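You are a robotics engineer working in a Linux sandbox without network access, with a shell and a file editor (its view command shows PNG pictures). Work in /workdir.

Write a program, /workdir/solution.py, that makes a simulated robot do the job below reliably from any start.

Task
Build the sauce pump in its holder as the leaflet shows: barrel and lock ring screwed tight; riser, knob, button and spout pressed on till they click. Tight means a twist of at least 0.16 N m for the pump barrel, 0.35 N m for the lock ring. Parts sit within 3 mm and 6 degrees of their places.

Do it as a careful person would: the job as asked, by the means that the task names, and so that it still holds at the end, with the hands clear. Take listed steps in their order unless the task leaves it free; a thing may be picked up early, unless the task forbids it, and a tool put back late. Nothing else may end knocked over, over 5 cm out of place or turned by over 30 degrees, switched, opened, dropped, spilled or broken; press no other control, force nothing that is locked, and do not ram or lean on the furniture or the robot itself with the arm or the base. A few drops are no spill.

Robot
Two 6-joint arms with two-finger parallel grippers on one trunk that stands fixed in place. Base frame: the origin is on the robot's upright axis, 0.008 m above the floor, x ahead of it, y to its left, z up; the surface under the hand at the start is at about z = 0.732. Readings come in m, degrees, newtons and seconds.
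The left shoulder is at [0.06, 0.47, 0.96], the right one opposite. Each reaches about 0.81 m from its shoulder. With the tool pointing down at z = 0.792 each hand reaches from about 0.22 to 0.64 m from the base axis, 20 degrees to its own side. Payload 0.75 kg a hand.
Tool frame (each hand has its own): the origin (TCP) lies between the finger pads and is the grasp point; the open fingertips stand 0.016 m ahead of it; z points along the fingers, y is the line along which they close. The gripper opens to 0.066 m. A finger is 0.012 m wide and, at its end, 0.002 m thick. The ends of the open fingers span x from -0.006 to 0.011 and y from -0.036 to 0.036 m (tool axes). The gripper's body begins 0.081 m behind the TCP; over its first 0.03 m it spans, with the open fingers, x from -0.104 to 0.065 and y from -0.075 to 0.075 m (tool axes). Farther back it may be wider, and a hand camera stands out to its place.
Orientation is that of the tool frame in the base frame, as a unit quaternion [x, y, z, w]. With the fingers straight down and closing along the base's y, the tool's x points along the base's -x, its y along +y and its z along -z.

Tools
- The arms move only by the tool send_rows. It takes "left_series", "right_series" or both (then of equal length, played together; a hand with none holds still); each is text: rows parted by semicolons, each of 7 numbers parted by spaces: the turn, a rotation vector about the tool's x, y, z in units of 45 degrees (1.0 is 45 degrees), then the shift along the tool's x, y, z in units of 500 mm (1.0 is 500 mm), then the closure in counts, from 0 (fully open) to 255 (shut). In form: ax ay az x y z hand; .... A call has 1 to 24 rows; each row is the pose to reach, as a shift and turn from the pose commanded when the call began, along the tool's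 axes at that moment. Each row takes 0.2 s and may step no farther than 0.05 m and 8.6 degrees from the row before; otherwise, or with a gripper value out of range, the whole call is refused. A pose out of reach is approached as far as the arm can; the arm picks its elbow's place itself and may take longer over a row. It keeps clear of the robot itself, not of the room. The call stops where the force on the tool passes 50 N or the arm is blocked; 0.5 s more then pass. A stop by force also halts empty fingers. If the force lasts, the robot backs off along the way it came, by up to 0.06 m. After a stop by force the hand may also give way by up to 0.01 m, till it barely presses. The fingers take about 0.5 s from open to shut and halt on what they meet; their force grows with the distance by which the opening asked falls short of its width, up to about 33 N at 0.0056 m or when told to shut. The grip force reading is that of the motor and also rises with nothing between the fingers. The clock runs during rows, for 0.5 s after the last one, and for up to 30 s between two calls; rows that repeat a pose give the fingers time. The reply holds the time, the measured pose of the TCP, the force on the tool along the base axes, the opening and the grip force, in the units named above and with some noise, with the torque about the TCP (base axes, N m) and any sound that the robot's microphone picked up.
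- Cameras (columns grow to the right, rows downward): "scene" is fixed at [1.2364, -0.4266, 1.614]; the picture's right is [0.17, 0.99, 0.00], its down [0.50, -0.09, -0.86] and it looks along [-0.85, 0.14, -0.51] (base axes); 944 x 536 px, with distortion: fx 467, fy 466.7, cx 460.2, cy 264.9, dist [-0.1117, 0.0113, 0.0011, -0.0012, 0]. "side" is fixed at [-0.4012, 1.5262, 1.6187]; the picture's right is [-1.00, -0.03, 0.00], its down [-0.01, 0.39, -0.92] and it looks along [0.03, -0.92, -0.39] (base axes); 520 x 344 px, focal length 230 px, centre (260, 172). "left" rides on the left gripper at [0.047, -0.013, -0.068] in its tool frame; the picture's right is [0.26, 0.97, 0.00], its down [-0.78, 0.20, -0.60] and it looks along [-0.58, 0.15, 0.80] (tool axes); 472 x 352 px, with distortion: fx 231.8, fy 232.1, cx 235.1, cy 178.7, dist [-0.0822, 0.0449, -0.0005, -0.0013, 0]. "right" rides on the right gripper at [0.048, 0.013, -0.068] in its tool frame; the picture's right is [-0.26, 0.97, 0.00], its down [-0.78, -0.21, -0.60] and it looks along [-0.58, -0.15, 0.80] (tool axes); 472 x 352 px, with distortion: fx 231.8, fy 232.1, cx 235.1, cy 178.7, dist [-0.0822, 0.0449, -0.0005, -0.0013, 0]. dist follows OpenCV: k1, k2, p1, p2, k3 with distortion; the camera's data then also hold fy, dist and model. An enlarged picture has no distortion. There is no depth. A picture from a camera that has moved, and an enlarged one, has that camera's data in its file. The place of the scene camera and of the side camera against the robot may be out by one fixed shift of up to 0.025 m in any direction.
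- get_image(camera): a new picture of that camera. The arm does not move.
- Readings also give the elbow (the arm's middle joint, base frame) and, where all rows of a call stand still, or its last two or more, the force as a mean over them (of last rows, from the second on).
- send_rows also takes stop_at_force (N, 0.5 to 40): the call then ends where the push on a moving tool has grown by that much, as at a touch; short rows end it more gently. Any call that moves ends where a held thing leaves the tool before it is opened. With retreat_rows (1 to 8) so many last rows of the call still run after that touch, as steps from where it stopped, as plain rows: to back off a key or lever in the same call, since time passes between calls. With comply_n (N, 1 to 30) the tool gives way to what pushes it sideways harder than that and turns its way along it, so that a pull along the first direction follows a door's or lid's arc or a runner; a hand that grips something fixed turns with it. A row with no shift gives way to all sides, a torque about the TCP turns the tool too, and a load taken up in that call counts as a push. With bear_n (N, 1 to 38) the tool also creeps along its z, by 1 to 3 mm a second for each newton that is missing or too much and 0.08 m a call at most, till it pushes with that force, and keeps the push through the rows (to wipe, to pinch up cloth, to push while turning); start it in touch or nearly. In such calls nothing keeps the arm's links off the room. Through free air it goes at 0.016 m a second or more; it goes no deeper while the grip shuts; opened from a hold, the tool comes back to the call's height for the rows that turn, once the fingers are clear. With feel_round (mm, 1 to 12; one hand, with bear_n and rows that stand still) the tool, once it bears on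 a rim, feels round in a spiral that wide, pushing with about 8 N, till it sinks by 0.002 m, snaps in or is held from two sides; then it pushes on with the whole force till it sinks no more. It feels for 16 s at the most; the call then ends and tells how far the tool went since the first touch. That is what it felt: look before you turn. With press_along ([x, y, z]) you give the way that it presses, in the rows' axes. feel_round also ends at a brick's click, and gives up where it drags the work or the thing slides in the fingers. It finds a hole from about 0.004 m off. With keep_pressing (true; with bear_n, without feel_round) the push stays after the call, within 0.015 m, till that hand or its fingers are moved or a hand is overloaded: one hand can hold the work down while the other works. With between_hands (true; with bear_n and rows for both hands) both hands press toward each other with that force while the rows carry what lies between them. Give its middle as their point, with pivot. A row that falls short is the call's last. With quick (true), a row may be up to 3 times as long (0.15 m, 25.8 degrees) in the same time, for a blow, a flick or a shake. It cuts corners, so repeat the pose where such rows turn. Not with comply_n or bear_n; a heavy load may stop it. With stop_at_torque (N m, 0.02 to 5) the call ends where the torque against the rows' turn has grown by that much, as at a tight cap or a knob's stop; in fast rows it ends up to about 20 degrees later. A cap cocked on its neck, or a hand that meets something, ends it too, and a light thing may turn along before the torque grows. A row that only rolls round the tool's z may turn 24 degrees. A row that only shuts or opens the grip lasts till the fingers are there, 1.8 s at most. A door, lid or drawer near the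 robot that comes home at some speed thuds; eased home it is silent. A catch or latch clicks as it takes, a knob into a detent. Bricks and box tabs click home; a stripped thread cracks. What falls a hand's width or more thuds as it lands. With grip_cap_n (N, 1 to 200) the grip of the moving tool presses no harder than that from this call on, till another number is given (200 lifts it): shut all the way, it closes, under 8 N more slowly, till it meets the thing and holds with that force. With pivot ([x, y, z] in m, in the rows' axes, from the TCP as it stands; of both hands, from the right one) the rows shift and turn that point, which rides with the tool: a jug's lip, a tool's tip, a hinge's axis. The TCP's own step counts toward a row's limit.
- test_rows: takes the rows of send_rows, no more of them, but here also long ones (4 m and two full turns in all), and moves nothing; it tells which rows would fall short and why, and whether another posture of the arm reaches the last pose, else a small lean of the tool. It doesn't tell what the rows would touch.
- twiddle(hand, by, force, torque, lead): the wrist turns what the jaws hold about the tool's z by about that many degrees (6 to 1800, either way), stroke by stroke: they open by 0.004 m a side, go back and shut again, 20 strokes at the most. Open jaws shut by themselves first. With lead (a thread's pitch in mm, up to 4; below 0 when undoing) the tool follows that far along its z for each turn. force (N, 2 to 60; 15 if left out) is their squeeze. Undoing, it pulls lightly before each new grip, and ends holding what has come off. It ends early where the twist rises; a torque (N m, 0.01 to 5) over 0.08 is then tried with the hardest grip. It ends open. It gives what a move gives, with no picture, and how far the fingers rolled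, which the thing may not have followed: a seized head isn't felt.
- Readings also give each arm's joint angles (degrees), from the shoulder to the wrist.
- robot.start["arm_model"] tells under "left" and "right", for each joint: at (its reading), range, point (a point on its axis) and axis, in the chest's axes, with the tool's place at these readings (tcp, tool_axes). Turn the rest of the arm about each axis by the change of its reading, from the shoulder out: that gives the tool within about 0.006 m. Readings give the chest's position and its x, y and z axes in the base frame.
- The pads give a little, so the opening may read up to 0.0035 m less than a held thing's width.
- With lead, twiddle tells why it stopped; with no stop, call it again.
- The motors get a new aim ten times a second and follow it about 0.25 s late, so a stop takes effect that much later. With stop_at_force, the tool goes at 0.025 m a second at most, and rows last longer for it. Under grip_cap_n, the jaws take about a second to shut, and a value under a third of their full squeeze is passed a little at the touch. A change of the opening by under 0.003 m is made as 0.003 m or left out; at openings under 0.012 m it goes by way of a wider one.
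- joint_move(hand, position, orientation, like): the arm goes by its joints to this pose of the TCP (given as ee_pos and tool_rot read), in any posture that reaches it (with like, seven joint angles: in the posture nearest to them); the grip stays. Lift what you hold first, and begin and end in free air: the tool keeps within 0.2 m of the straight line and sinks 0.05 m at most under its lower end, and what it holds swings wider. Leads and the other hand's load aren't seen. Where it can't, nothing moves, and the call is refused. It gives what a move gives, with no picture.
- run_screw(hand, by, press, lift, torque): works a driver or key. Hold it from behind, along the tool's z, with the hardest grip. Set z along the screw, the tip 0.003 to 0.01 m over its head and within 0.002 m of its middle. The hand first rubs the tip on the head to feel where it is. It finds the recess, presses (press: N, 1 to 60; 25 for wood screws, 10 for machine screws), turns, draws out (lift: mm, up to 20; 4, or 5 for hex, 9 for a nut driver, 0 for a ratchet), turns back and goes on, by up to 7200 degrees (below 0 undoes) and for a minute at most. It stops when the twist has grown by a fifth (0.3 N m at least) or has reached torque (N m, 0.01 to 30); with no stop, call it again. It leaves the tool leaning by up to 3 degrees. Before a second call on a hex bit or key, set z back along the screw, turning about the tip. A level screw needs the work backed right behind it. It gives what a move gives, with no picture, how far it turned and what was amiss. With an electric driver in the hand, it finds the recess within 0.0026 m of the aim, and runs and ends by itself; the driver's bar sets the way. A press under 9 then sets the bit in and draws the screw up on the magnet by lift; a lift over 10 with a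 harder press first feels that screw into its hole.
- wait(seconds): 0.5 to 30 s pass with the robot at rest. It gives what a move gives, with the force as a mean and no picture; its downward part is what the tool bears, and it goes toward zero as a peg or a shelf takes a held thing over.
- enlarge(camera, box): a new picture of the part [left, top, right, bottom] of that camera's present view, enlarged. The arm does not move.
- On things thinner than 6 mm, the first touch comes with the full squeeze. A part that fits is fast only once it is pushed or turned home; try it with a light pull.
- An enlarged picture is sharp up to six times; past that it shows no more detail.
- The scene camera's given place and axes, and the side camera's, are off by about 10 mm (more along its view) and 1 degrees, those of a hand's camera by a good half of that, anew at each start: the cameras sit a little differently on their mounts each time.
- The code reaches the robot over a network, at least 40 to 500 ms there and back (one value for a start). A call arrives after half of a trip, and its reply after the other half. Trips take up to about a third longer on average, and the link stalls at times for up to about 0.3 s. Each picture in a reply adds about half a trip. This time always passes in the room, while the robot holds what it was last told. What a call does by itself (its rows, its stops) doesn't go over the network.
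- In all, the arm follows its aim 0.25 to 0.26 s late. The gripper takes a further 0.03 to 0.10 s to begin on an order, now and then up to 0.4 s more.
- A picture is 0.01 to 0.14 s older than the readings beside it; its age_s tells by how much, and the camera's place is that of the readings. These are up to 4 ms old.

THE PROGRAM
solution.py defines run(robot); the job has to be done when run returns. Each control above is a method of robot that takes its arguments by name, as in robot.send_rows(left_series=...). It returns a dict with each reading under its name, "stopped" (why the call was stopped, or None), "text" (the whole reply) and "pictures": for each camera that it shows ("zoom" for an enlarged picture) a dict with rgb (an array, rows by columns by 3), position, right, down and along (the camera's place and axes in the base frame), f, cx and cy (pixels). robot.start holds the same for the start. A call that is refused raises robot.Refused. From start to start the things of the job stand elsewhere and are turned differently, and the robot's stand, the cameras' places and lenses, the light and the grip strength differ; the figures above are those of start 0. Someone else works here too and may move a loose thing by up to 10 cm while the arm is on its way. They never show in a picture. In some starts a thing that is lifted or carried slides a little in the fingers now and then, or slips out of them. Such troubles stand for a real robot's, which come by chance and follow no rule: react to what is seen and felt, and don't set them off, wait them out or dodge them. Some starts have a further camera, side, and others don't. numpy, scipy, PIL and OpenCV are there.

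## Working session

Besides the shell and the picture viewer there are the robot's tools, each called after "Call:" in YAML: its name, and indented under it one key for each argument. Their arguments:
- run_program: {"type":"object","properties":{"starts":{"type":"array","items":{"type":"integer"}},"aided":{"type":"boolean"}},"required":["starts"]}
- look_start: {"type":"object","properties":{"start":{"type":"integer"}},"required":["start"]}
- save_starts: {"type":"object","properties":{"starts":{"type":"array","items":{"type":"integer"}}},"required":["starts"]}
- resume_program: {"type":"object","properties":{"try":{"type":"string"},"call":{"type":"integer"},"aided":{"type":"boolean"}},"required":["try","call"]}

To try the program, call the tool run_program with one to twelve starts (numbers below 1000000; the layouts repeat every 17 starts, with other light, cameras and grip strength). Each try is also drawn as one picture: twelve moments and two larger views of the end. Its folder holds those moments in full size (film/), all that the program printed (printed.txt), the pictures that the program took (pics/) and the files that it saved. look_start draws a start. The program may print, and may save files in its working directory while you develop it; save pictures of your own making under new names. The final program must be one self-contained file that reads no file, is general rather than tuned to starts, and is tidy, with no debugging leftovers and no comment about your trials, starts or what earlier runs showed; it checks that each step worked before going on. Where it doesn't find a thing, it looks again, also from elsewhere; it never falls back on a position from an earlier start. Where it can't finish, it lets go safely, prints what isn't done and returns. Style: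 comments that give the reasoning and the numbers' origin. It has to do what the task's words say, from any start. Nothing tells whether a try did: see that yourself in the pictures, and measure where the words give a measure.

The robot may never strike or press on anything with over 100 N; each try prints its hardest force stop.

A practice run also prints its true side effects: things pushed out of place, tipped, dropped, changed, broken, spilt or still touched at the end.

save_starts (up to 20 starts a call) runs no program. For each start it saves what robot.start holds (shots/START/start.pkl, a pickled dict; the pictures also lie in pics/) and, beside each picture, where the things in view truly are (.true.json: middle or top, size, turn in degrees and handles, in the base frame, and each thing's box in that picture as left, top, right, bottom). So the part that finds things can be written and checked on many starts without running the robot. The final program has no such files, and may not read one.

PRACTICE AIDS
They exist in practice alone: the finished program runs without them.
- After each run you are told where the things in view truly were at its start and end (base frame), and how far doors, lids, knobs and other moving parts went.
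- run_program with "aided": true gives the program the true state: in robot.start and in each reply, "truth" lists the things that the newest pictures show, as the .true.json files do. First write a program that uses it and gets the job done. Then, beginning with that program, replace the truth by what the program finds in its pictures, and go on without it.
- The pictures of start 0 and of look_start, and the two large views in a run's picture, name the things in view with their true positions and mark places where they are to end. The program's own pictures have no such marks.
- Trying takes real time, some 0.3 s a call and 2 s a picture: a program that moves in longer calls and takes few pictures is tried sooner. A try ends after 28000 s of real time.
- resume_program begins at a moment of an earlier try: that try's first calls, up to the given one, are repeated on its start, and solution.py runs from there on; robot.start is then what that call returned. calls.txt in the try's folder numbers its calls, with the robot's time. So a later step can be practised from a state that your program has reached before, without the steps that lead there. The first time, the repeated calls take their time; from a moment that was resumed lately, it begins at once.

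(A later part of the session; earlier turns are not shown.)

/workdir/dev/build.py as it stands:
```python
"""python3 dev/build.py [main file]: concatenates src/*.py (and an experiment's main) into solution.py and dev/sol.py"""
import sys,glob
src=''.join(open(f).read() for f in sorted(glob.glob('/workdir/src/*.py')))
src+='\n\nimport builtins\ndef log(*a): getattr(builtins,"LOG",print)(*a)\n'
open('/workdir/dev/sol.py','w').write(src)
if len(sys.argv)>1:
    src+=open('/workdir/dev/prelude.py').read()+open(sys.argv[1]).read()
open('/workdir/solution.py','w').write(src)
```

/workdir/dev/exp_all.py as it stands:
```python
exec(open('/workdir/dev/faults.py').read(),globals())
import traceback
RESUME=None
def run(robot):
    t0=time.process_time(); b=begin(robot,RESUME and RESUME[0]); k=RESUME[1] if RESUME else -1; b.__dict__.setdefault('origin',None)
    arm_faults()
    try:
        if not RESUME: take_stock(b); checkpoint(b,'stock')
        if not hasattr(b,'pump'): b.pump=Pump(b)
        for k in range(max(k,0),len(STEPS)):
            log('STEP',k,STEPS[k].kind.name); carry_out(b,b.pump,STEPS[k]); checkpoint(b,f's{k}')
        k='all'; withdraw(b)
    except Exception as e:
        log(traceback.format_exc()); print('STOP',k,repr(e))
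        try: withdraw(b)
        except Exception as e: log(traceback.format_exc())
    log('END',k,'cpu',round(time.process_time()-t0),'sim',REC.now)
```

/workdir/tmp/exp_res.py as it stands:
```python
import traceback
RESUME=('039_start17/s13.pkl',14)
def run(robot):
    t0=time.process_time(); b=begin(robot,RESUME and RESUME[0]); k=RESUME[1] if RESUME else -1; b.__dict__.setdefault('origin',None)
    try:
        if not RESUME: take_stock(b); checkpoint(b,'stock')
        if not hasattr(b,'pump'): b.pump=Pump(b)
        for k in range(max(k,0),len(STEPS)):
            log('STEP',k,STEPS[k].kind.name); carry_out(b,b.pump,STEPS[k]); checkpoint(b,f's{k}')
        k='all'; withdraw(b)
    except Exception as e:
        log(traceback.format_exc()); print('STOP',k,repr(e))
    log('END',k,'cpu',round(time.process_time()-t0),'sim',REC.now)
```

```bash
cd /workdir && wc src/*.py && cat src/m_handle.py
```

```text
   107    317   2691 src/a_geometry.py
   286   1892  14350 src/b_arm.py
    64    353   3142 src/c_view.py
    96    809   5862 src/d_calibrate.py
   179   1188   9531 src/e_shapes.py
   154   1298   9630 src/f_parts.py
    27    185   1278 src/g_gripper.py
   154   1165   9103 src/h_fit.py
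   194   1458  12234 src/i_find.py
   183   1266  10030 src/j_bench.py
   169   1166   9071 src/k_search.py
   222   1726  12323 src/l_plan.py
   233   1478  10525 src/m_handle.py
   457   2924  22665 src/n_build.py
  2525  17225 132435 total


# ---------------------------------------------------------------- handling parts

def measure_grip(bench):
    """See how the held part lies in the fingers, where it may have slid or swung round."""
    arm, thing = bench.working, bench.held
    thing.place, thing.views = arm.tool @ bench.grip, []
    bench.snap(arm, thing)
    view, shape, best = thing.views[-1], thing.shape, (0.7 * FOUND, bench.grip)
    if thing.kind is SPRING:
        shape, view = SPRING_ENVELOPE, outlined(view, thing.middle)
    for swing, spread, doubt in [(0, (1.2, 0.8, 1.2, 1.5, 2.5, 1.5), 0)] + [(swing, (4, 0.8, 4, 2, 9, 2), 0.03)
                                                                            for swing in (0, -20, 20, -40, 40, -60, 60)]:
        if swing and best[0] > FOUND:
            break
        guess = view.tool @ turned(bench.grip, rot_y(swing), np.array([PAD_X, 0, TIP_Z / 2]))
        place, share = likeliest(shape, thing.kind.rolls(guess), [view], spread, view.tool, bench.hiders(thing))
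        if share - doubt > best[0]:
            best = share - doubt, inverse(view.tool) @ thing.kind.like(place, view.tool @ bench.grip)
    log(" in hand", round(best[0], 2), fmt(best[1] @ inverse(bench.grip)), arm.gap)
    if best[1] is bench.grip and not holds(arm, bench.width):
        raise Lost("it is no longer in the fingers")
    bench.grip, thing.place = best[1], arm.tool @ best[1]


def holds(arm, width):
    """Whether the fingers have shut on something of this width. The pads give by up to 3.5 mm."""
    return max(width - 4.5 * MM, 0.5 * MM) < arm.gap < width + 1.5 * MM


def take(bench, thing, hold, lift):
    """Pick a part up, unless a last look shows that it lies too far off for this hold."""
    arm, planned = hold.arm, thing.place
    bench.travel(arm, arm.postures(drawn_back(hold.tool, 40 * MM)), hold.gap)
    bench.snap(arm, thing)
    share = bench.measure(thing, (3, 3, 0.8, 1, 1, 3), 1)
    log(" hover", round(share, 2), fmt(inverse(planned) @ thing.place))
    if share < FOUND:
        raise Lost("it is no longer there")
    if thing.kind.apart(planned, thing.place) > 5 * MM:
        return
    tool = thing.place @ inverse(planned) @ hold.tool
    arm.settle(tool, tool[:3, 2], 1.6 * MM)
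    # The closing fingers centre the part between them.
    grip = shifted(inverse(arm.tool) @ thing.place, [0, -(inverse(arm.tool) @ tool)[1, 3], 0])
    arm.set_gap(0)
    log(" gap", arm.gap, round(hold.width, 4))
    if not holds(arm, hold.width):
        raise Lost("the fingers missed it")
    bench.held, bench.grip, bench.width, bench.origin = thing, grip, hold.width, thing.place
    arm.load, start = thing.kind.bulk.mass, arm.tool
    # What is too heavy to lift so far out is drawn nearer first.
    for pull in (0, 0.03, 0.06, 0.09):
        arm.move(shifted(start, lift * UP + pull * arm.inward(start[:3, 3])), 10 * MM)
        if arm.tool[2, 3] - start[2, 3] > 0.4 * lift or burden(arm.q, arm.load) < HEAVY:
            break
    measure_grip(bench)


def height_over(bench, place):
    return (bench.working.tool @ bench.grip)[2, 3] - place[2, 3]


def steer(bench, place, poses, force=0):
    """Take the held part through poses over a place, pressing it down. Returns the height that it gets to."""
    bench.working.bear(poses @ inverse(bench.grip), force, bench.grip[:3, 3])
    trace(bench, place)
    # The valve block tips out of its holder if the pump is pushed aside.
    if length((bench.working.tool @ bench.grip - place)[:2, 3]) > 6 * MM:
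        raise Trouble("it is pushed aside")
    return height_over(bench, place)


def glide(bench, place, heights, force=0):
    return steer(bench, place, [shifted(place, height * UP) for height in heights], force)


def sink(bench, place, lowest):
    """Lower the held part over a place until it rests, or is down to lowest. Returns its height.

    The arm gives by 1 mm for 2 N, so a step of 4 mm that is blocked presses lightly and shows as a lag.
    Sticking joints also lag for a step or two, but then hardly any force is read.
    """
    height, stalls = height_over(bench, place), 0
    while height > lowest and stalls < (2 if bench.working.force[2] > 4 else 4):
        step = 2 * MM if stalls else min(4 * MM, height - lowest + 2 * MM)
        before, height = height, glide(bench, place, height - step * np.array([0.4, 0.7, 0.85, 0.94, 0.98, 1]), 2 * stalls)
        stalls = stalls + 1 if before - height < 0.8 * MM else 0
    trace()
    return height


def sunflower(k):
    """Points that cover a disc evenly, from its middle outward."""
    return rot_z(137.5 * k) @ [0.5 * MM * np.sqrt(k), 0, 0]


def rock(bench, place, home):
    """Walk a part down a rod that it grips, by rocking it. Under a plain push the soft arm would lunge as it frees.

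    Where it stalls above the height home it is pressed harder, and a little aside in case it rests on a rim.
    """
    height, force, stalls = height_over(bench, place), 6, 0
    axis = bench.working.inward(place[:3, 3])
    while height > 1.5 * MM and force < 24:
        here = shifted(place, height * UP + sunflower(2 * stalls))
        poses = [turned(here, rot(axis * np.radians(tilt)), apply(here, bench.held.shape.middle))
                 for tilt in (-4, 0, 4, 0) * 4 + (0,)]
        before, height = height, steer(bench, place, poses, force)
        force, stalls = (force + 2, stalls + 1) if before - height < 0.8 * MM else (max(force - 1, 5), 0)
        if before - height > 6 * MM or stalls and height < home:
            break
    trace()
    if force >= 24:
        raise Trouble("it sticks on the rod")


def peck(bench, place, rim):
    """Find the opening for a part that rests on a rim at this height. Returns the place where it went in.

    It is lifted and set down on point after point: sliding it would drag the loose parts along.
    """
    arm, bias, depth = bench.working, np.zeros(3), 3.5 * MM
    for offset in map(sunflower, range(18)):
        spot = shifted(place, offset - bias)
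        if glide(bench, spot, rim + np.r_[MM * np.array([4, 6, 6, 4, 2.5, 1.5, 0.7]), np.linspace(0, -depth, 6)]) < rim - 1.5 * MM:
            trace()
            return spot
        bias[:2] += 0.35 * ((arm.tool @ bench.grip)[:3, 3] - place[:3, 3] - offset)[:2]
        # It is to be set down with 3 to 7 N.
        depth = np.clip(depth + 0.7 * MM * np.sign(arm.force[2].clip(3, 7) - arm.force[2]), 3.5 * MM, 7 * MM)
    trace()
    raise Trouble("it does not go in")


def feed(bench, place, lowest, home, rubbing):
    """Lower the held part into a place, past all rims. Returns the line it took.

    Below the height rubbing it grips the rod. It is in once it rests below the height home.
    """
    spot = place
    for _ in range(10):
        height = sink(bench, spot, lowest)
        if height < home:
            return spot
        if height < rubbing:
            rock(bench, place, home)
        else:
            spot = peck(bench, place, height)
    raise Trouble("it does not go in")


def stir(bench, place):
    """Swivel the lid on the barrel. Its small hole may hang on the riser's shoulder unfelt, as it tips in the fingers."""
    for height in (4 * MM, 1 * MM):
        steer(bench, place, [shifted(place, height * UP) @ pose(rot_z(2.5 * np.sin(phase)), [1.2 * MM * np.cos(phase), 0, 0])
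                             for phase in np.radians(range(0, 720, 36))] + [shifted(place, height * UP)] * 2)
    sink(bench, place, -1 * MM)


def back_off(arm, points):
    """Draw the hand back along its fingers until they are well clear of these points, as far as the arm can."""
    goal = None
    for by in np.arange(20, 91, 10) * MM:
        if not arm.reaches(drawn_back(arm.tool, by)):
            break
        goal = drawn_back(arm.tool, by)
        if by > 35 * MM and hand_clearance(apply(inverse(goal), points), arm.gap)[0] > 15 * MM:
            break
    if goal is not None:
        arm.move(goal, 8 * MM)


def let_go(bench, opening):
    arm, thing = bench.working, bench.held
    arm.load = 0
    arm.bear([arm.tool] * 2, 0)
    thing.place, thing.views, bench.held = arm.tool @ bench.grip, [], None
    arm.set_gap(bench.width + opening)
    back_off(arm, thing.skin)


def hover(bench, place, height):
    """Carry the held part to this height over a place. Returns False if it has slid so that the hold is no good."""
    arm, before = bench.working, bench.grip
    bench.travel(arm, arm.postures(shifted(place, height * UP) @ inverse(bench.grip)))
    measure_grip(bench)
    return bench.held.kind.apart(before, bench.grip) < 3 * MM


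def put_down(bench, hold):
    """Put the held part on the table, unless it has slid so that the hold is no good. Returns whether it did."""
    thing, place = bench.held, hold.tool @ bench.grip
    if hover(bench, place, hold.stop.lift):
        if sink(bench, place, -3 * MM) > 6 * MM:
            bench.working.move(shifted(bench.working.tool, 20 * MM * UP), 10 * MM)
            bench.shunned.append(place[:2, 3])
            raise Trouble("it does not come down to the table")
        let_go(bench, hold.stop.opening)
        thing.place = thing.kind.like(hold.stop.rest.place)
    return not bench.held


def bring(bench, thing, goal, aside=False):
    """Get a part to hover over the goal, by way of stopovers if need be, and return its pose at the goal.

    With aside, get it only to a stopover.
    """
    for _ in range(12):
        hold = next_hold(bench, thing, goal, aside)
        log("hold", hold.arm.name, "lean", round(angle_between(hold.tool[:3, 2], -UP)), hold.tool[:3, 3], "pick" if not bench.held else "goal" if hold.stop is goal else "put", np.degrees(hold.arm.solve(hold.tool)[0]).round())
        if not bench.held:
            # What is stuck part way into the pump has to be lifted straight out.
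            offset = goal.place[:3, 3] + goal.lift * UP - thing.place[:3, 3]
            take(bench, thing, hold, max(30 * MM, offset[2] * (length(offset[:2]) < 10 * MM)))
        elif hold.stop is goal:
            place = hold.tool @ bench.grip
            if hover(bench, place, goal.lift):
                return place
        elif put_down(bench, hold) and aside:
            return thing.place
    raise Trouble("it keeps shifting")


def free_hand(bench):
    """Open the fingers a little and draw them back from whatever they are at."""
    arm, bench.held = bench.working, None
    arm.load = 0
    arm.bear([arm.tool] * 2, 0)
    if arm.closure == 255:
        arm.set_gap(arm.gap + OPENING)
    back_off(arm, bench.obstacles())
```

```bash
cd /workdir && cat src/n_build.py
```

```text
# ---------------------------------------------------------------- building the pump

class Step:
    """How a part goes into the pump, in millimetres in the pump's frame.

    Its foot passes the first rim at the height mouth and ends at seat; the landmark is the part that shows where.
    It is let go short above the seat: there its thread begins, or the fingers can follow no farther.
    Below the height rubs its seal grips the rod. If it catches on its way down, it hangs tilted by so many degrees.
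    """

    def __init__(self, kind, landmark, x, mouth, seat, short=0, opening=12, snaps=False, torque=0.0, rubs=0, hangs=0):
        self.kind, self.landmark, self.snaps, self.torque, self.hangs = kind, landmark, snaps, torque, hangs
        self.seat = pose(position=np.array([x, 0, seat]) * MM)
        self.depth, self.short, self.opening = (mouth - seat - short) * MM, short * MM, opening * MM
        self.rubbing, self.thread = (rubs - seat) * MM, self.short if torque else 0

    def goal(self, pump):
        return Stop(shifted(pump.place @ self.seat, self.short * UP), 0, self.depth + 22 * MM, self.opening)

    def holds(self, pump, thing):
        """Whether a part sits at this place, or on its thread, as closely as the cameras can tell."""
        place = shifted(pump.place @ self.seat, self.thread * UP)
        found = self.kind.like(thing.place, place)
        shift = apply(found, thing.shape.middle) - apply(place, thing.shape.middle)
        return length(shift[:2]) < 5 * MM and abs(shift[2]) < 4 * MM and distance(place, found)[1] < (self.hangs / 2 or 6)


# The order is the leaflet's.
STEPS = (Step(BLOCK, HOLDER, 0, 18, 5),
         Step(BALL, BLOCK, 0, 39, 17, short=17, opening=5),
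         Step(BALL, BLOCK, SPAN, 39, 17, short=22, opening=5),
         Step(BARREL, BLOCK, 0, 39, 27, short=4, opening=24, torque=0.16),
         Step(RISER, BLOCK, SPAN, 39, 27, opening=20, snaps=True),
         Step(SPRING, BARREL, 0, 128, 27, short=76, opening=6),
         Step(PISTON, BARREL, 0, 128, 72),
         Step(GUIDE, BARREL, 0, 178, 118, rubs=163),
         Step(LID, GUIDE, 0, 178, 112, hangs=5),
         Step(LOCK_RING, GUIDE, 0, 178, 115, short=6, torque=0.35),
         Step(RING, LOCK_RING, 0, 178, 142),
         Step(RING, LOCK_RING, 0, 178, 151),
         Step(KNOB, RING, 0, 178, 167, snaps=True),
         Step(BUTTON, KNOB, 0, 190, 185, snaps=True),
         Step(SPOUT, RISER, SPAN, 136, 119, snaps=True))
PITCH = 2 * MM
EARLY = 150  # degrees; a thread gets tight within 30 degrees of its end
HOLD_DOWN = 12  # newtons that keep the loose valve block in its holder while a thread is turned
PRESSES = range(8, 45, 6)  # newtons; a push fit takes up to about 32
PRESSING_HEIGHT = {RISER: 109 * MM, KNOB: 18 * MM, BUTTON: 15 * MM, SPOUT: 32 * MM}
TURNING_HEIGHT = {BARREL: 86 * MM, LOCK_RING: 22 * MM}  # where the TCP sets the pads on the part's widest ring


class Pump:
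    """The parts mounted so far. They move as one, as the valve block has some play in the holder."""

    def __init__(self, bench):
        if not any(thing.kind is HOLDER for thing in bench.things):
            bench.things.append(find_again(bench, HOLDER))
        self.holder = holder = next(thing for thing in bench.things if thing.kind is HOLDER)
        self.parts = []
        self.place = pose(rot_z(bearing(holder.place[:3, 0])), holder.place[:3, 3])

    def part(self, kind):
        return [thing for thing in (self.holder, *self.parts) if thing.kind is kind][-1]

    def loose(self, bench, *kinds):
        return [thing for thing in bench.things if thing.kind in kinds and thing not in self.parts]

    def move(self, change, landmark):
        self.place = change @ self.place
        for thing in {landmark, *self.parts}:
            thing.place = change @ thing.place

    def sighted(self, bench, landmark):
        """The share of a landmark's lines that its newest picture shows, and by how much the pump is then off."""
        turn = 0.7 if landmark.kind in (HOLDER, BLOCK) else 0.001
        place, share = fit(landmark.shape, landmark.place, landmark.views[-1:], (1.8, 1.8, 2.5, 0.001, 0.001, turn),
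                           hiders=bench.hiders(landmark))
        log(" mouth", round(share, 2), (place[:3, 3] - landmark.place[:3, 3]) / MM)
        return share, place @ inverse(landmark.place)


def peek(bench, thing, marks):
    """Take a close-up of these points of a thing, moving the hand aside just so far that its load does not hide them."""
    arm, points, choices = bench.working, bench.obstacles(), []
    room = bench.clearance(arm, arm.q, points).clip(max=SAFE) - 5 * MM
    for reach, heading in [(0, 0), *itertools.product((0.02, 0.04, 0.06, 0.09, 0.12), range(0, 360, 30))]:
        q, fine = arm.solve(shifted(arm.tool, rot_z(heading) @ [reach, 0, 0]))
        if not reach or fine and np.all(bench.clearance(arm, q, points) > room):
            eye = apply(arm.forward(q), arm.mount[:3, 3])
            again = any(length(eye - view.eye) < 15 * MM for view in thing.views)
            choices.append((bench.shown(arm, q, thing, marks) - 4 * reach - 0.05 * strain(q) - 0.5 * again, q))
    q = max(choices, key=itemgetter(0))[1]
    arm.follow(arm.arc(arm.q, q, 15 * MM))
    bench.held.place = arm.tool @ bench.grip
    thing.views.append(arm.close_up(marks, 1.5))


def locate_mouth(bench, pump, step):
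    """Measure the pump's place from the posture that will mount the part, so that the arm's own errors cancel."""
    landmark, mouth = pump.part(step.landmark), apply(pump.place @ step.seat, (step.short + step.depth) * UP)
    away = np.linalg.norm((landmark.skin - mouth) * [1, 1, 3], axis=1)
    marks, landmark.views = landmark.skin[away < away.min() + 15 * MM], []
    share, change = 0, None
    for _ in range(3):
        if share < 1.4 * FOUND:
            peek(bench, landmark, marks[::len(marks) // 40 + 1])
            share, change = max((share, change), pump.sighted(bench, landmark), key=itemgetter(0))
    if share < FOUND:
        raise Trouble(f"the {step.landmark.name} does not show where it should")
    pump.move(change, landmark)
    return change


def locate_part(bench, pump, thing):
    """Measure a mounted part with the hand that hovers over it: the two arms may disagree by 5 mm."""
    bench.snap(bench.working, thing)
    share, change = pump.sighted(bench, thing)
    if share > 1.2 * FOUND:
        pump.move(change, thing)


def snap_home(bench, place):
    """Press the held part ever harder until it is heard to snap in, or slides in the fingers."""
    for force in PRESSES:
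        if bench.working.snaps or glide(bench, place, [height_over(bench, place) - 1 * MM] * 3, force) < -5 * MM:
            break
    trace()


def press(bench, pump, thing):
    """Press a part home with the tips of the shut fingers."""
    top, points, choices = apply(thing.place, PRESSING_HEIGHT[thing.kind] * UP), bench.obstacles(thing), []
    tip = np.array([PAD_X, 0, TIP_Z])
    for arm, lean, heading in itertools.product(bench.arms, range(0, 46, 5), SPINS):
        tool = tool_pose(top, heading, lean) @ pose(position=-tip)
        q, fine = arm.solve([tool, shifted(tool, 25 * MM * UP)])
        if fine.all() and elbow_room(points, tool, 0, 0) > 2 * MM:
            choices.append(((lean / 25) ** 2 + strain(q).max(), arm, tool))
    if not choices:
        raise Trouble("no hand can press it")
    _, arm, tool = min(choices, key=itemgetter(0))
    bench.travel(arm, arm.postures(shifted(tool, 25 * MM * UP)), 0)
    locate_part(bench, pump, thing)
    tool = shifted(tool, apply(thing.place, PRESSING_HEIGHT[thing.kind] * UP) - top)
    arm.settle(shifted(tool, 7 * MM * UP), -UP, 1.2 * MM, tip)
    arm.snaps = 0
    for force in (0, 2, 4, *PRESSES):
        if not arm.snaps and length((arm.tool - tool)[:2, 3]) < 5 * MM:
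            arm.bear([shifted(tool, (arm.tool[2, 3] - tool[2, 3] - (2 if force < 8 else 1) * MM) * UP)] * 3, force, tip)
            log(" press", force, miss(arm, tool), arm.force, extra(arm))
    arm.bear([arm.tool] * 2, 0)
    arm.move(shifted(tool, 25 * MM * UP), 8 * MM)
    if not arm.snaps:
        print(f"The {thing.kind.name} was pressed on firmly, but no click was heard.")


def draw_out(bench, place, depth):
    """Lift the held part straight out of a place. Returns whether it came clear."""
    arm = bench.working
    for more in (18 * MM, 30 * MM):
        heights = np.linspace(height_over(bench, place), depth + more, 14)
        arm.follow(arm.postures([shifted(place, height * UP) @ inverse(bench.grip) for height in heights]))
        if height_over(bench, place) > depth + 8 * MM:
            return True
    return False


def insert(bench, pump, step, thing):
    """Bring a part over its place, lower it in and let go. Returns whether it was heard to snap in."""
    place = bring(bench, thing, step.goal(pump))
    arm = bench.working
    place = locate_mouth(bench, pump, step) @ place
    arm.move(shifted(place, (step.depth + 18 * MM) * UP) @ inverse(bench.grip), 12 * MM)
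    arm.settle(shifted(place, (step.depth + 4 * MM) * UP) @ inverse(bench.grip), -UP, 0.8 * MM, bench.grip[:3, 3])
    arm.snaps = 0
    try:
        # Heights are known to 2 mm or so. Apart from the button's, no rim is under 7 mm above a part's place.
        lowest, home = (1 if step.short > step.thread else -4) * MM, min(4.5 * MM, 0.6 * step.depth)
        if step.depth:
            place = feed(bench, place, lowest, home, step.rubbing)
        if step.hangs:
            stir(bench, place)
        if step.snaps:
            snap_home(bench, place)
    except Lost:
        raise
    except Trouble:
        trace()
        # A part that grips the rod is left there, as it would draw the piston out.
        if not arm.snaps and height_over(bench, place) > step.rubbing and draw_out(bench, place, step.depth):
            raise
    log(" release", true(thing.kind.name))
    let_go(bench, step.opening)
    return arm.snaps > 0


def shows_in_place(bench, pump, step, thing):
    """Look whether a part that was let go has come to its place: from where the hand is, then from elsewhere.

    A slight tilt shows only from the side.
    """
    expected = thing.kind.like(shifted(pump.place @ step.seat, step.thread * UP))
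    hanging = [expected @ pose(rot_y(-step.hangs), 2 * MM * UP)] if step.hangs else []
    for slant in (55, 45) if hanging else (None, 5, 35):
        thing.place = expected
        if slant:
            bench.look(thing, slant)
        else:
            bench.snap(bench.working, thing)
        share = bench.measure(thing, (1.5, 1.5, 1.5, 2, 2, 2), 1 + len(hanging), hanging)
        log(" after", round(share, 2), fmt(inverse(expected) @ thing.place), true(thing.kind.name))
        if share > FOUND and step.holds(pump, thing):
            return True
    return False


def longest_stroke(bench, thing):
    """The arm and its poses, 4 degrees apart, that turn a mounted part farthest clockwise.

    An upright hand only rolls its wrist. Where the arms are too short for that, a leaning hand circles the part.
    """
    points, centre, best = bench.obstacles(thing), apply(thing.place, TURNING_HEIGHT[thing.kind] * UP), (0, None, None)
    for arm, lean, roll in itertools.product(bench.arms, range(0, 41, 5), (0, 180)):
        tools = np.array([tool_pose(centre, -heading, lean, roll) for heading in range(0, 720, 4)])
        q, fine = arm.solve([tools, drawn_back(tools, 22 * MM)])
        good = fine.all(0) & (strain(q).max(0) < 1.2)
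        good[1:] &= np.abs(np.diff(q[0], axis=0)).max(1) < 0.3
        for run in np.split(np.arange(len(tools)), np.nonzero(~good)[0]):
            run = run[1:73]
            merit = len(run) * np.exp(-lean / 30 - strain(q[0, run]).sum() / (len(run) + 1))
            if merit > best[0] and all(elbow_room(points, tool, FULL_GAP, FULL_GAP) > 0 for tool in tools[run[::4]]):
                best = merit, arm, tools[run]
    if best[1] is None:
        raise Trouble("no hand can turn it")
    return best[1:]


def turn(arm, first, span, left, torque, force):
    """Turn the gripped part by up to span degrees. Returns how far it went, whether it is tight and whether the pads slid.

    The twist is read between short calls, as a stop on torque misses a thread that is tight from the outset.
    The calls get shorter still when few degrees of the thread are left.
    """
    # The joints' friction shows in the reading, the more so the more the hand leans.
    friction = 0.12 + 0.12 * length(first[:2, 2])
    start, width, angle, firm, miss = shifted(first, (arm.tool[2, 3] - first[2, 3]) * UP), arm.gap, 0, 0, np.zeros(3)
    arm.bear([start] * 2, force)
    while angle < span and firm < 2 and abs(arm.gap - width) < 2 * MM and length(miss) < 4.5 * MM:
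        step = 1 if arm.moment[2] > friction + 0.13 else np.clip(left - angle - 20, 4, 32)
        angles = np.linspace(angle, min(angle + step, span), int(step / 4) + 2)[1:]
        tools = [shifted(turned(start, rot_z(-each), start[:3, 3]), -PITCH * each / 360 * UP) for each in angles]
        arm.bear(tools, force)
        angle, miss = angles[-1], (arm.tool - tools[-1])[:3, 3]
        firm = firm + 1 if arm.moment[2] > torque + friction + 0.12 else 0
        _tr.append(f"{angle:.0f}:{arm.moment[2]:.2f}/{arm.force[2]:.0f}/{distance(arm.tool, tools[-1])[1]:.1f}/{distance(arm.tool, tools[-1])[0] / MM:.1f}{extra(arm)}")
    trace()
    arm.bear([arm.tool] * 2, 0)
    return angle, firm >= 2, miss[2] < -3.5 * MM


def screw(bench, pump, step, thing):
    """Turn a part that stands on its thread until it is tight, stroke by stroke."""
    arm, tools = longest_stroke(bench, thing)
    log(" stroke", arm.name, len(tools) * 4, "lean", round(angle_between(tools[0][:3, 2], -UP)), np.degrees(arm.solve(tools[[0, -1]])[0]).round().tolist())
    begun, force, higher = thing.place, HOLD_DOWN, 0
    left = 360 * (begun - pump.place @ step.seat)[2, 3] / PITCH
    bench.travel(arm, arm.postures(drawn_back(tools[0], 45 * MM)), FULL_GAP)
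    locate_part(bench, pump, thing)
    while True:
        first = shifted(tools[0], (thing.place - begun)[:3, 3] + higher * UP)
        arm.settle(first, first[:3, 2], 1.5 * MM)
        arm.set_gap(0)
        angle, tight, slid = turn(arm, first, 4 * len(tools) - 4, 0 if higher else left, step.torque, force)
        left -= angle
        thing.place = shifted(pump.place @ step.seat, PITCH * max(left, 0) / 360 * UP)
        # Slippery pads need their hold for the twist. A thread may take up to a turn to catch.
        force, done = max(force - 4 * slid, 4), tight or left < -400
        if tight and left > EARLY and higher < 4 * MM:
            # The fingertips may have rubbed on what is below.
            done, higher = False, higher + 2.5 * MM
        arm.set_gap(FULL_GAP)
        arm.move(drawn_back(arm.tool, (45 if done else 22) * MM), 8 * MM)
        if done:
            break
        arm.follow(arm.postures(drawn_back(tools[:int(angle / 4) + 1:2][::-1], 22 * MM)))
    log(" tight", tight, left, force, true(thing.kind.name))
    if not tight:
        print(f"The {thing.kind.name} was turned until the fingers slipped, but the full twist was not felt.")
    elif left > EARLY:
        print(f"The {thing.kind.name} is tight {left:.0f} degrees before the end of its thread, so it may sit high.")


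def in_the_way(bench, pump, ghost, thing):
    """Whether a part lies where these points of the pump will be, or will be hard to take once they are there."""
    away = cKDTree(ghost).query(thing.skin)[0].min()
    # The fingers that set the valve block down come to just above the holder's wall, which a ball hardly tops.
    if away < (6 if thing.kind is BALL else 25) * MM or away > 0.25:
        return away < 0.25
    choices, points = sorted(picks(bench, thing), key=itemgetter(0)), bench.obstacles(thing)

    def easiest(*clouds, best=np.inf):
        for hold in choices:
            if hold.cost < best:
                best = min(best, hold.cost + sum(crowding(cloud, hold) for cloud in clouds))
        return best

    if easiest(points) == np.inf:
        points = bench.obstacles(*pump.loose(bench, *PARTS))
    limit = easiest(points) + STOPOVER
    return limit <= easiest(points, ghost, best=limit) < np.inf


def blocker(bench, pump, step, thing):
    """A loose part near this one or near its goal, without which there would be a way; or None."""
    goal, others = step.goal(pump), [other for other in pump.loose(bench, *PARTS) if other is not thing]
    for other in sorted(others, key=lambda other: cdist(other.skin, [thing.middle, goal.place[:3, 3]]).min())[:5]:
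        bench.things.remove(other)
        first = cheapest_chain(bench, thing, goal, free_stops(bench, thing), False)[1]
        bench.things.append(other)
        if first:
            return other
    return None


def find_on_pump(bench, pump, step):
    """A part that sits anywhere on its way into the pump, or None."""
    for height in np.arange(step.thread, step.short + step.depth + 10 * MM, 20 * MM):
        merit, thing = examine(bench, step.kind, [shifted(pump.place @ step.seat, (height + more * MM) * UP) for more in (0, -7, 7)])
        if merit > FOUND:
            return thing
    return None


def recover(bench, pump, step, thing, ghost):
    """Find a part that got lost, on its way from where it was last seen to where its ghost is."""
    bench.things.remove(thing)
    if length((ghost.middle - apply(pump.place @ step.seat, thing.shape.middle))[:2]) < 20 * MM:
        bench.ghosts = [ghost]
        found = find_on_pump(bench, pump, step)
    else:
        merit, found = examine(bench, thing.kind, [thing.place]) if sunk(bench, thing.kind, thing.place) > -15 * MM else (0, None)
        found = merit > 1.3 * FOUND and found
    found = found or find_again(bench, step.kind, thing.middle, ghost.middle)
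    thing.place, thing.views, bench.ghosts = found.place, found.views, []
    bench.things.append(thing)
    log("found", thing.middle, true(thing.kind.name))


def persist(bench, pump, step, thing, action, clearing=False):
    """Carry out an action on a part. If it goes wrong, start over, and first find the part unless it is still held."""
    for tries_left in reversed(range(7)):
        try:
            return action(bench, pump, step, thing)
        except Trouble as trouble:
            print(f"{thing.kind.name}: {trouble}")
            log("TROUBLE", trouble, true(thing.kind.name), extra(bench.working))
            ghost = Thing(step.kind, bench.working.tool @ bench.grip if bench.held else thing.place)
            if isinstance(trouble, Lost) or not bench.held:
                free_hand(bench)
            if not tries_left:
                raise
            other = isinstance(trouble, Barred) and not (clearing or bench.held) and blocker(bench, pump, step, thing)
        if other:
            log("ASIDE blocker", other.kind.name)
            persist(bench, pump, [later for later in STEPS if later.kind is other.kind][-1], other, set_aside, True)
        elif not bench.held:
            recover(bench, pump, step, thing, ghost)


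def set_aside(bench, pump, step, thing):
    bring(bench, thing, step.goal(pump), aside=True)


def set_in(bench, pump, step, thing):
    """Get a part to its place. Returns whether it was heard to snap in."""
    if not bench.held and step.holds(pump, thing):
        return False
    snapped = insert(bench, pump, step, thing)
    if not shows_in_place(bench, pump, step, thing):
        if not snapped:
            raise Lost("it does not show at its place")
        # Pulling it off would lift the whole pump.
        print(f"The {thing.kind.name} has clicked, but does not show quite at its place.")
    return snapped


def fasten(bench, pump, step, thing):
    """Screw or press on a part that is in place. It is not taken off again, as the valve block would come along."""
    thing.place = shifted(pump.place @ step.seat, step.thread * UP)
    for tries_left in reversed(range(3)):
        try:
            return screw(bench, pump, step, thing) if step.torque else press(bench, pump, thing)
        except Trouble as trouble:
            print(f"{thing.kind.name}: {trouble}")
            log("TROUBLE", trouble, true(thing.kind.name), extra(bench.working))
            free_hand(bench)
            if not tries_left:
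                raise
        check_pump(bench, pump)


def check_pump(bench, pump):
    """Look whether the valve block still sits in its holder."""
    block = pump.part(BLOCK)
    bench.look(block, 45)
    place, share = fit(block.shape, block.place, block.views[-1:], (2, 2, 1, 1, 1, 1), hiders=bench.hiders(block))
    if share < FOUND or BLOCK.apart(place, block.place) > 6 * MM:
        raise Trouble("the valve block has left its holder")


def carry_out(bench, pump, step):
    """One step of the leaflet, after moving the later parts that it would cover up."""
    if step.kind in (BLOCK, BARREL, RISER, LID):
        ghost = apply(pump.place @ step.seat, step.kind.shape.skin)
        for later in STEPS[STEPS.index(step) + 1:]:
            for thing in pump.loose(bench, later.kind):
                if in_the_way(bench, pump, ghost, thing):
                    log("ASIDE", thing.kind.name)
                    persist(bench, pump, later, thing, set_aside)
    if not pump.loose(bench, step.kind):
        bench.things.append(find_again(bench, step.kind))
    thing = pump.loose(bench, step.kind)[0]
    snapped = persist(bench, pump, step, thing, set_in)
    if step.torque or step.snaps and not snapped:
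        fasten(bench, pump, step, thing)
    thing.place = pump.place @ step.seat
    pump.parts.append(thing)


def withdraw(bench):
    """Put down what is still held, and take the hands clear."""
    for _ in range(3):
        if bench.held:
            points = bench.obstacles()
            choices = [hold for stop in free_stops(bench, bench.held) + [Stop(bench.origin, 5 * STOPOVER)] for hold in puts(bench, stop)]
            if choices:
                put_down(bench, min(choices, key=lambda hold: hold.cost + crowding(points, hold)))
    if bench.working:
        bench.travel(bench.working, PARKED)


def run(robot):
    bench, steps = Bench(robot), list(STEPS)
    try:
        take_stock(bench)
        pump = Pump(bench)
        while steps:
            carry_out(bench, pump, steps[0])
            del steps[0]
    except (Trouble, robot.Refused) as trouble:
        print(f"Stopped: {trouble}. Not done:", ", ".join(step.kind.name for step in steps))
    try:
        withdraw(bench)
    except (Trouble, robot.Refused) as trouble:
        print(f"The hands are not back at rest: {trouble}")
```

```bash
cd /workdir && cat tmp/r1.py; python3 tmp/r1.py '04[456]' 10 | cut -c1-260; cat dev/f.sh; cat dev/go.sh
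```

```text
import re,glob,sys
step=int(sys.argv[2])
for p in sorted(glob.glob(f'runs/{sys.argv[1]}*')):
    t=open(p+'/log.txt').read()
    if f'STEP {step} ' not in t: continue
    t=t.split(f'STEP {step} ')[1].split('STEP ')[0]; o=[]
    for l in t.split('\n'):
        if ' path (' in l:
            e=re.findall(r'\((\S+) (\S+) (\S+) F(\S+)\)',l); o.append(f'{len(e)}x>{e[-1][2]}F{e[-1][3]}')
        if 'TROUBLE' in l: o.append('T')
        if ' goal ' in l: o.append(l.split()[2][0]+l.split()[4])
    print(p[6:8]+p[-2:],' '.join(o[:14]))
4444 r6 11x>-0.6F11
4445 r4 10x>-0.2F15
4446 r30 12x>0.1F5
4447 r25 9x>0.0F12
4448 9x>0.9F10 l15 13x>-1.2F10
4453 8x>-1.1F15 l1 10x>-0.1F9
4455 r29 10x>-0.5F6
4549 r19 11x>0.4F4
4550 r40 13x>-0.3F5
4552 l25 10x>0.4F8
4554 l10 11x>-0.5F10
4557 r17 11x>-0.5F4
4558 l20 15x>-4.2F6
4559 r25 9x>-0.4F7
4560 r10 10x>-4.4F9
4573 7x>0.2F11 l10 11x>-4.6F9
4661 r5 T r0 9x>15.0F6 18x>14.0F4 T r0 10x>14.5F11 18x>13.6F5 T r1 T r1 T
4663 r29 17x>-0.6F6
4664 T r26 11x>14.6F6 18x>14.1F8 T r25 T r25 T r22 7x>2.1F8
4665 8x>1.0F10 l0 10x>-1.1F14
4668 r33 13x>0.6F5
4669 l25 17x>-0.3F10
4670 10x>-0.8F9 l1 13x>-0.4F7
4672 r29 9x>15.1F5 18x>14.1F7 T r30 T r30 19x>0.3F5
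f () 
{ 
    grep -v "settle\| gap \|stock \|plan \|checkp" runs/$1/log.txt | awk -v a=$2 -v b=$3 '{n=substr($1,2)+0} n>=a&&n<=b' | cut -c1-${4:-240}
}
#!/bin/bash
# dev/go.sh            -> full run;  dev/go.sh 040_start17 s3 -> resume after checkpoint s3 (prints the call number)
cd /workdir; rm -rf tmp/fault_taken; mkdir tmp/fault_taken; echo faults: $(cat tmp/faults.txt | tr '\n' '|')
if [ -z "$1" ]; then python3 dev/build.py dev/exp_all.py; exit; fi
n=$([ "$2" = stock ] && echo 0 || echo $(( ${2#s} + 1 )))
sed "s|^RESUME=None|RESUME=('$1/$2.pkl',$n)|" dev/exp_all.py > tmp/exp_res.py; python3 dev/build.py tmp/exp_res.py
grep "checkpoint $2$" runs/$1/log.txt
```

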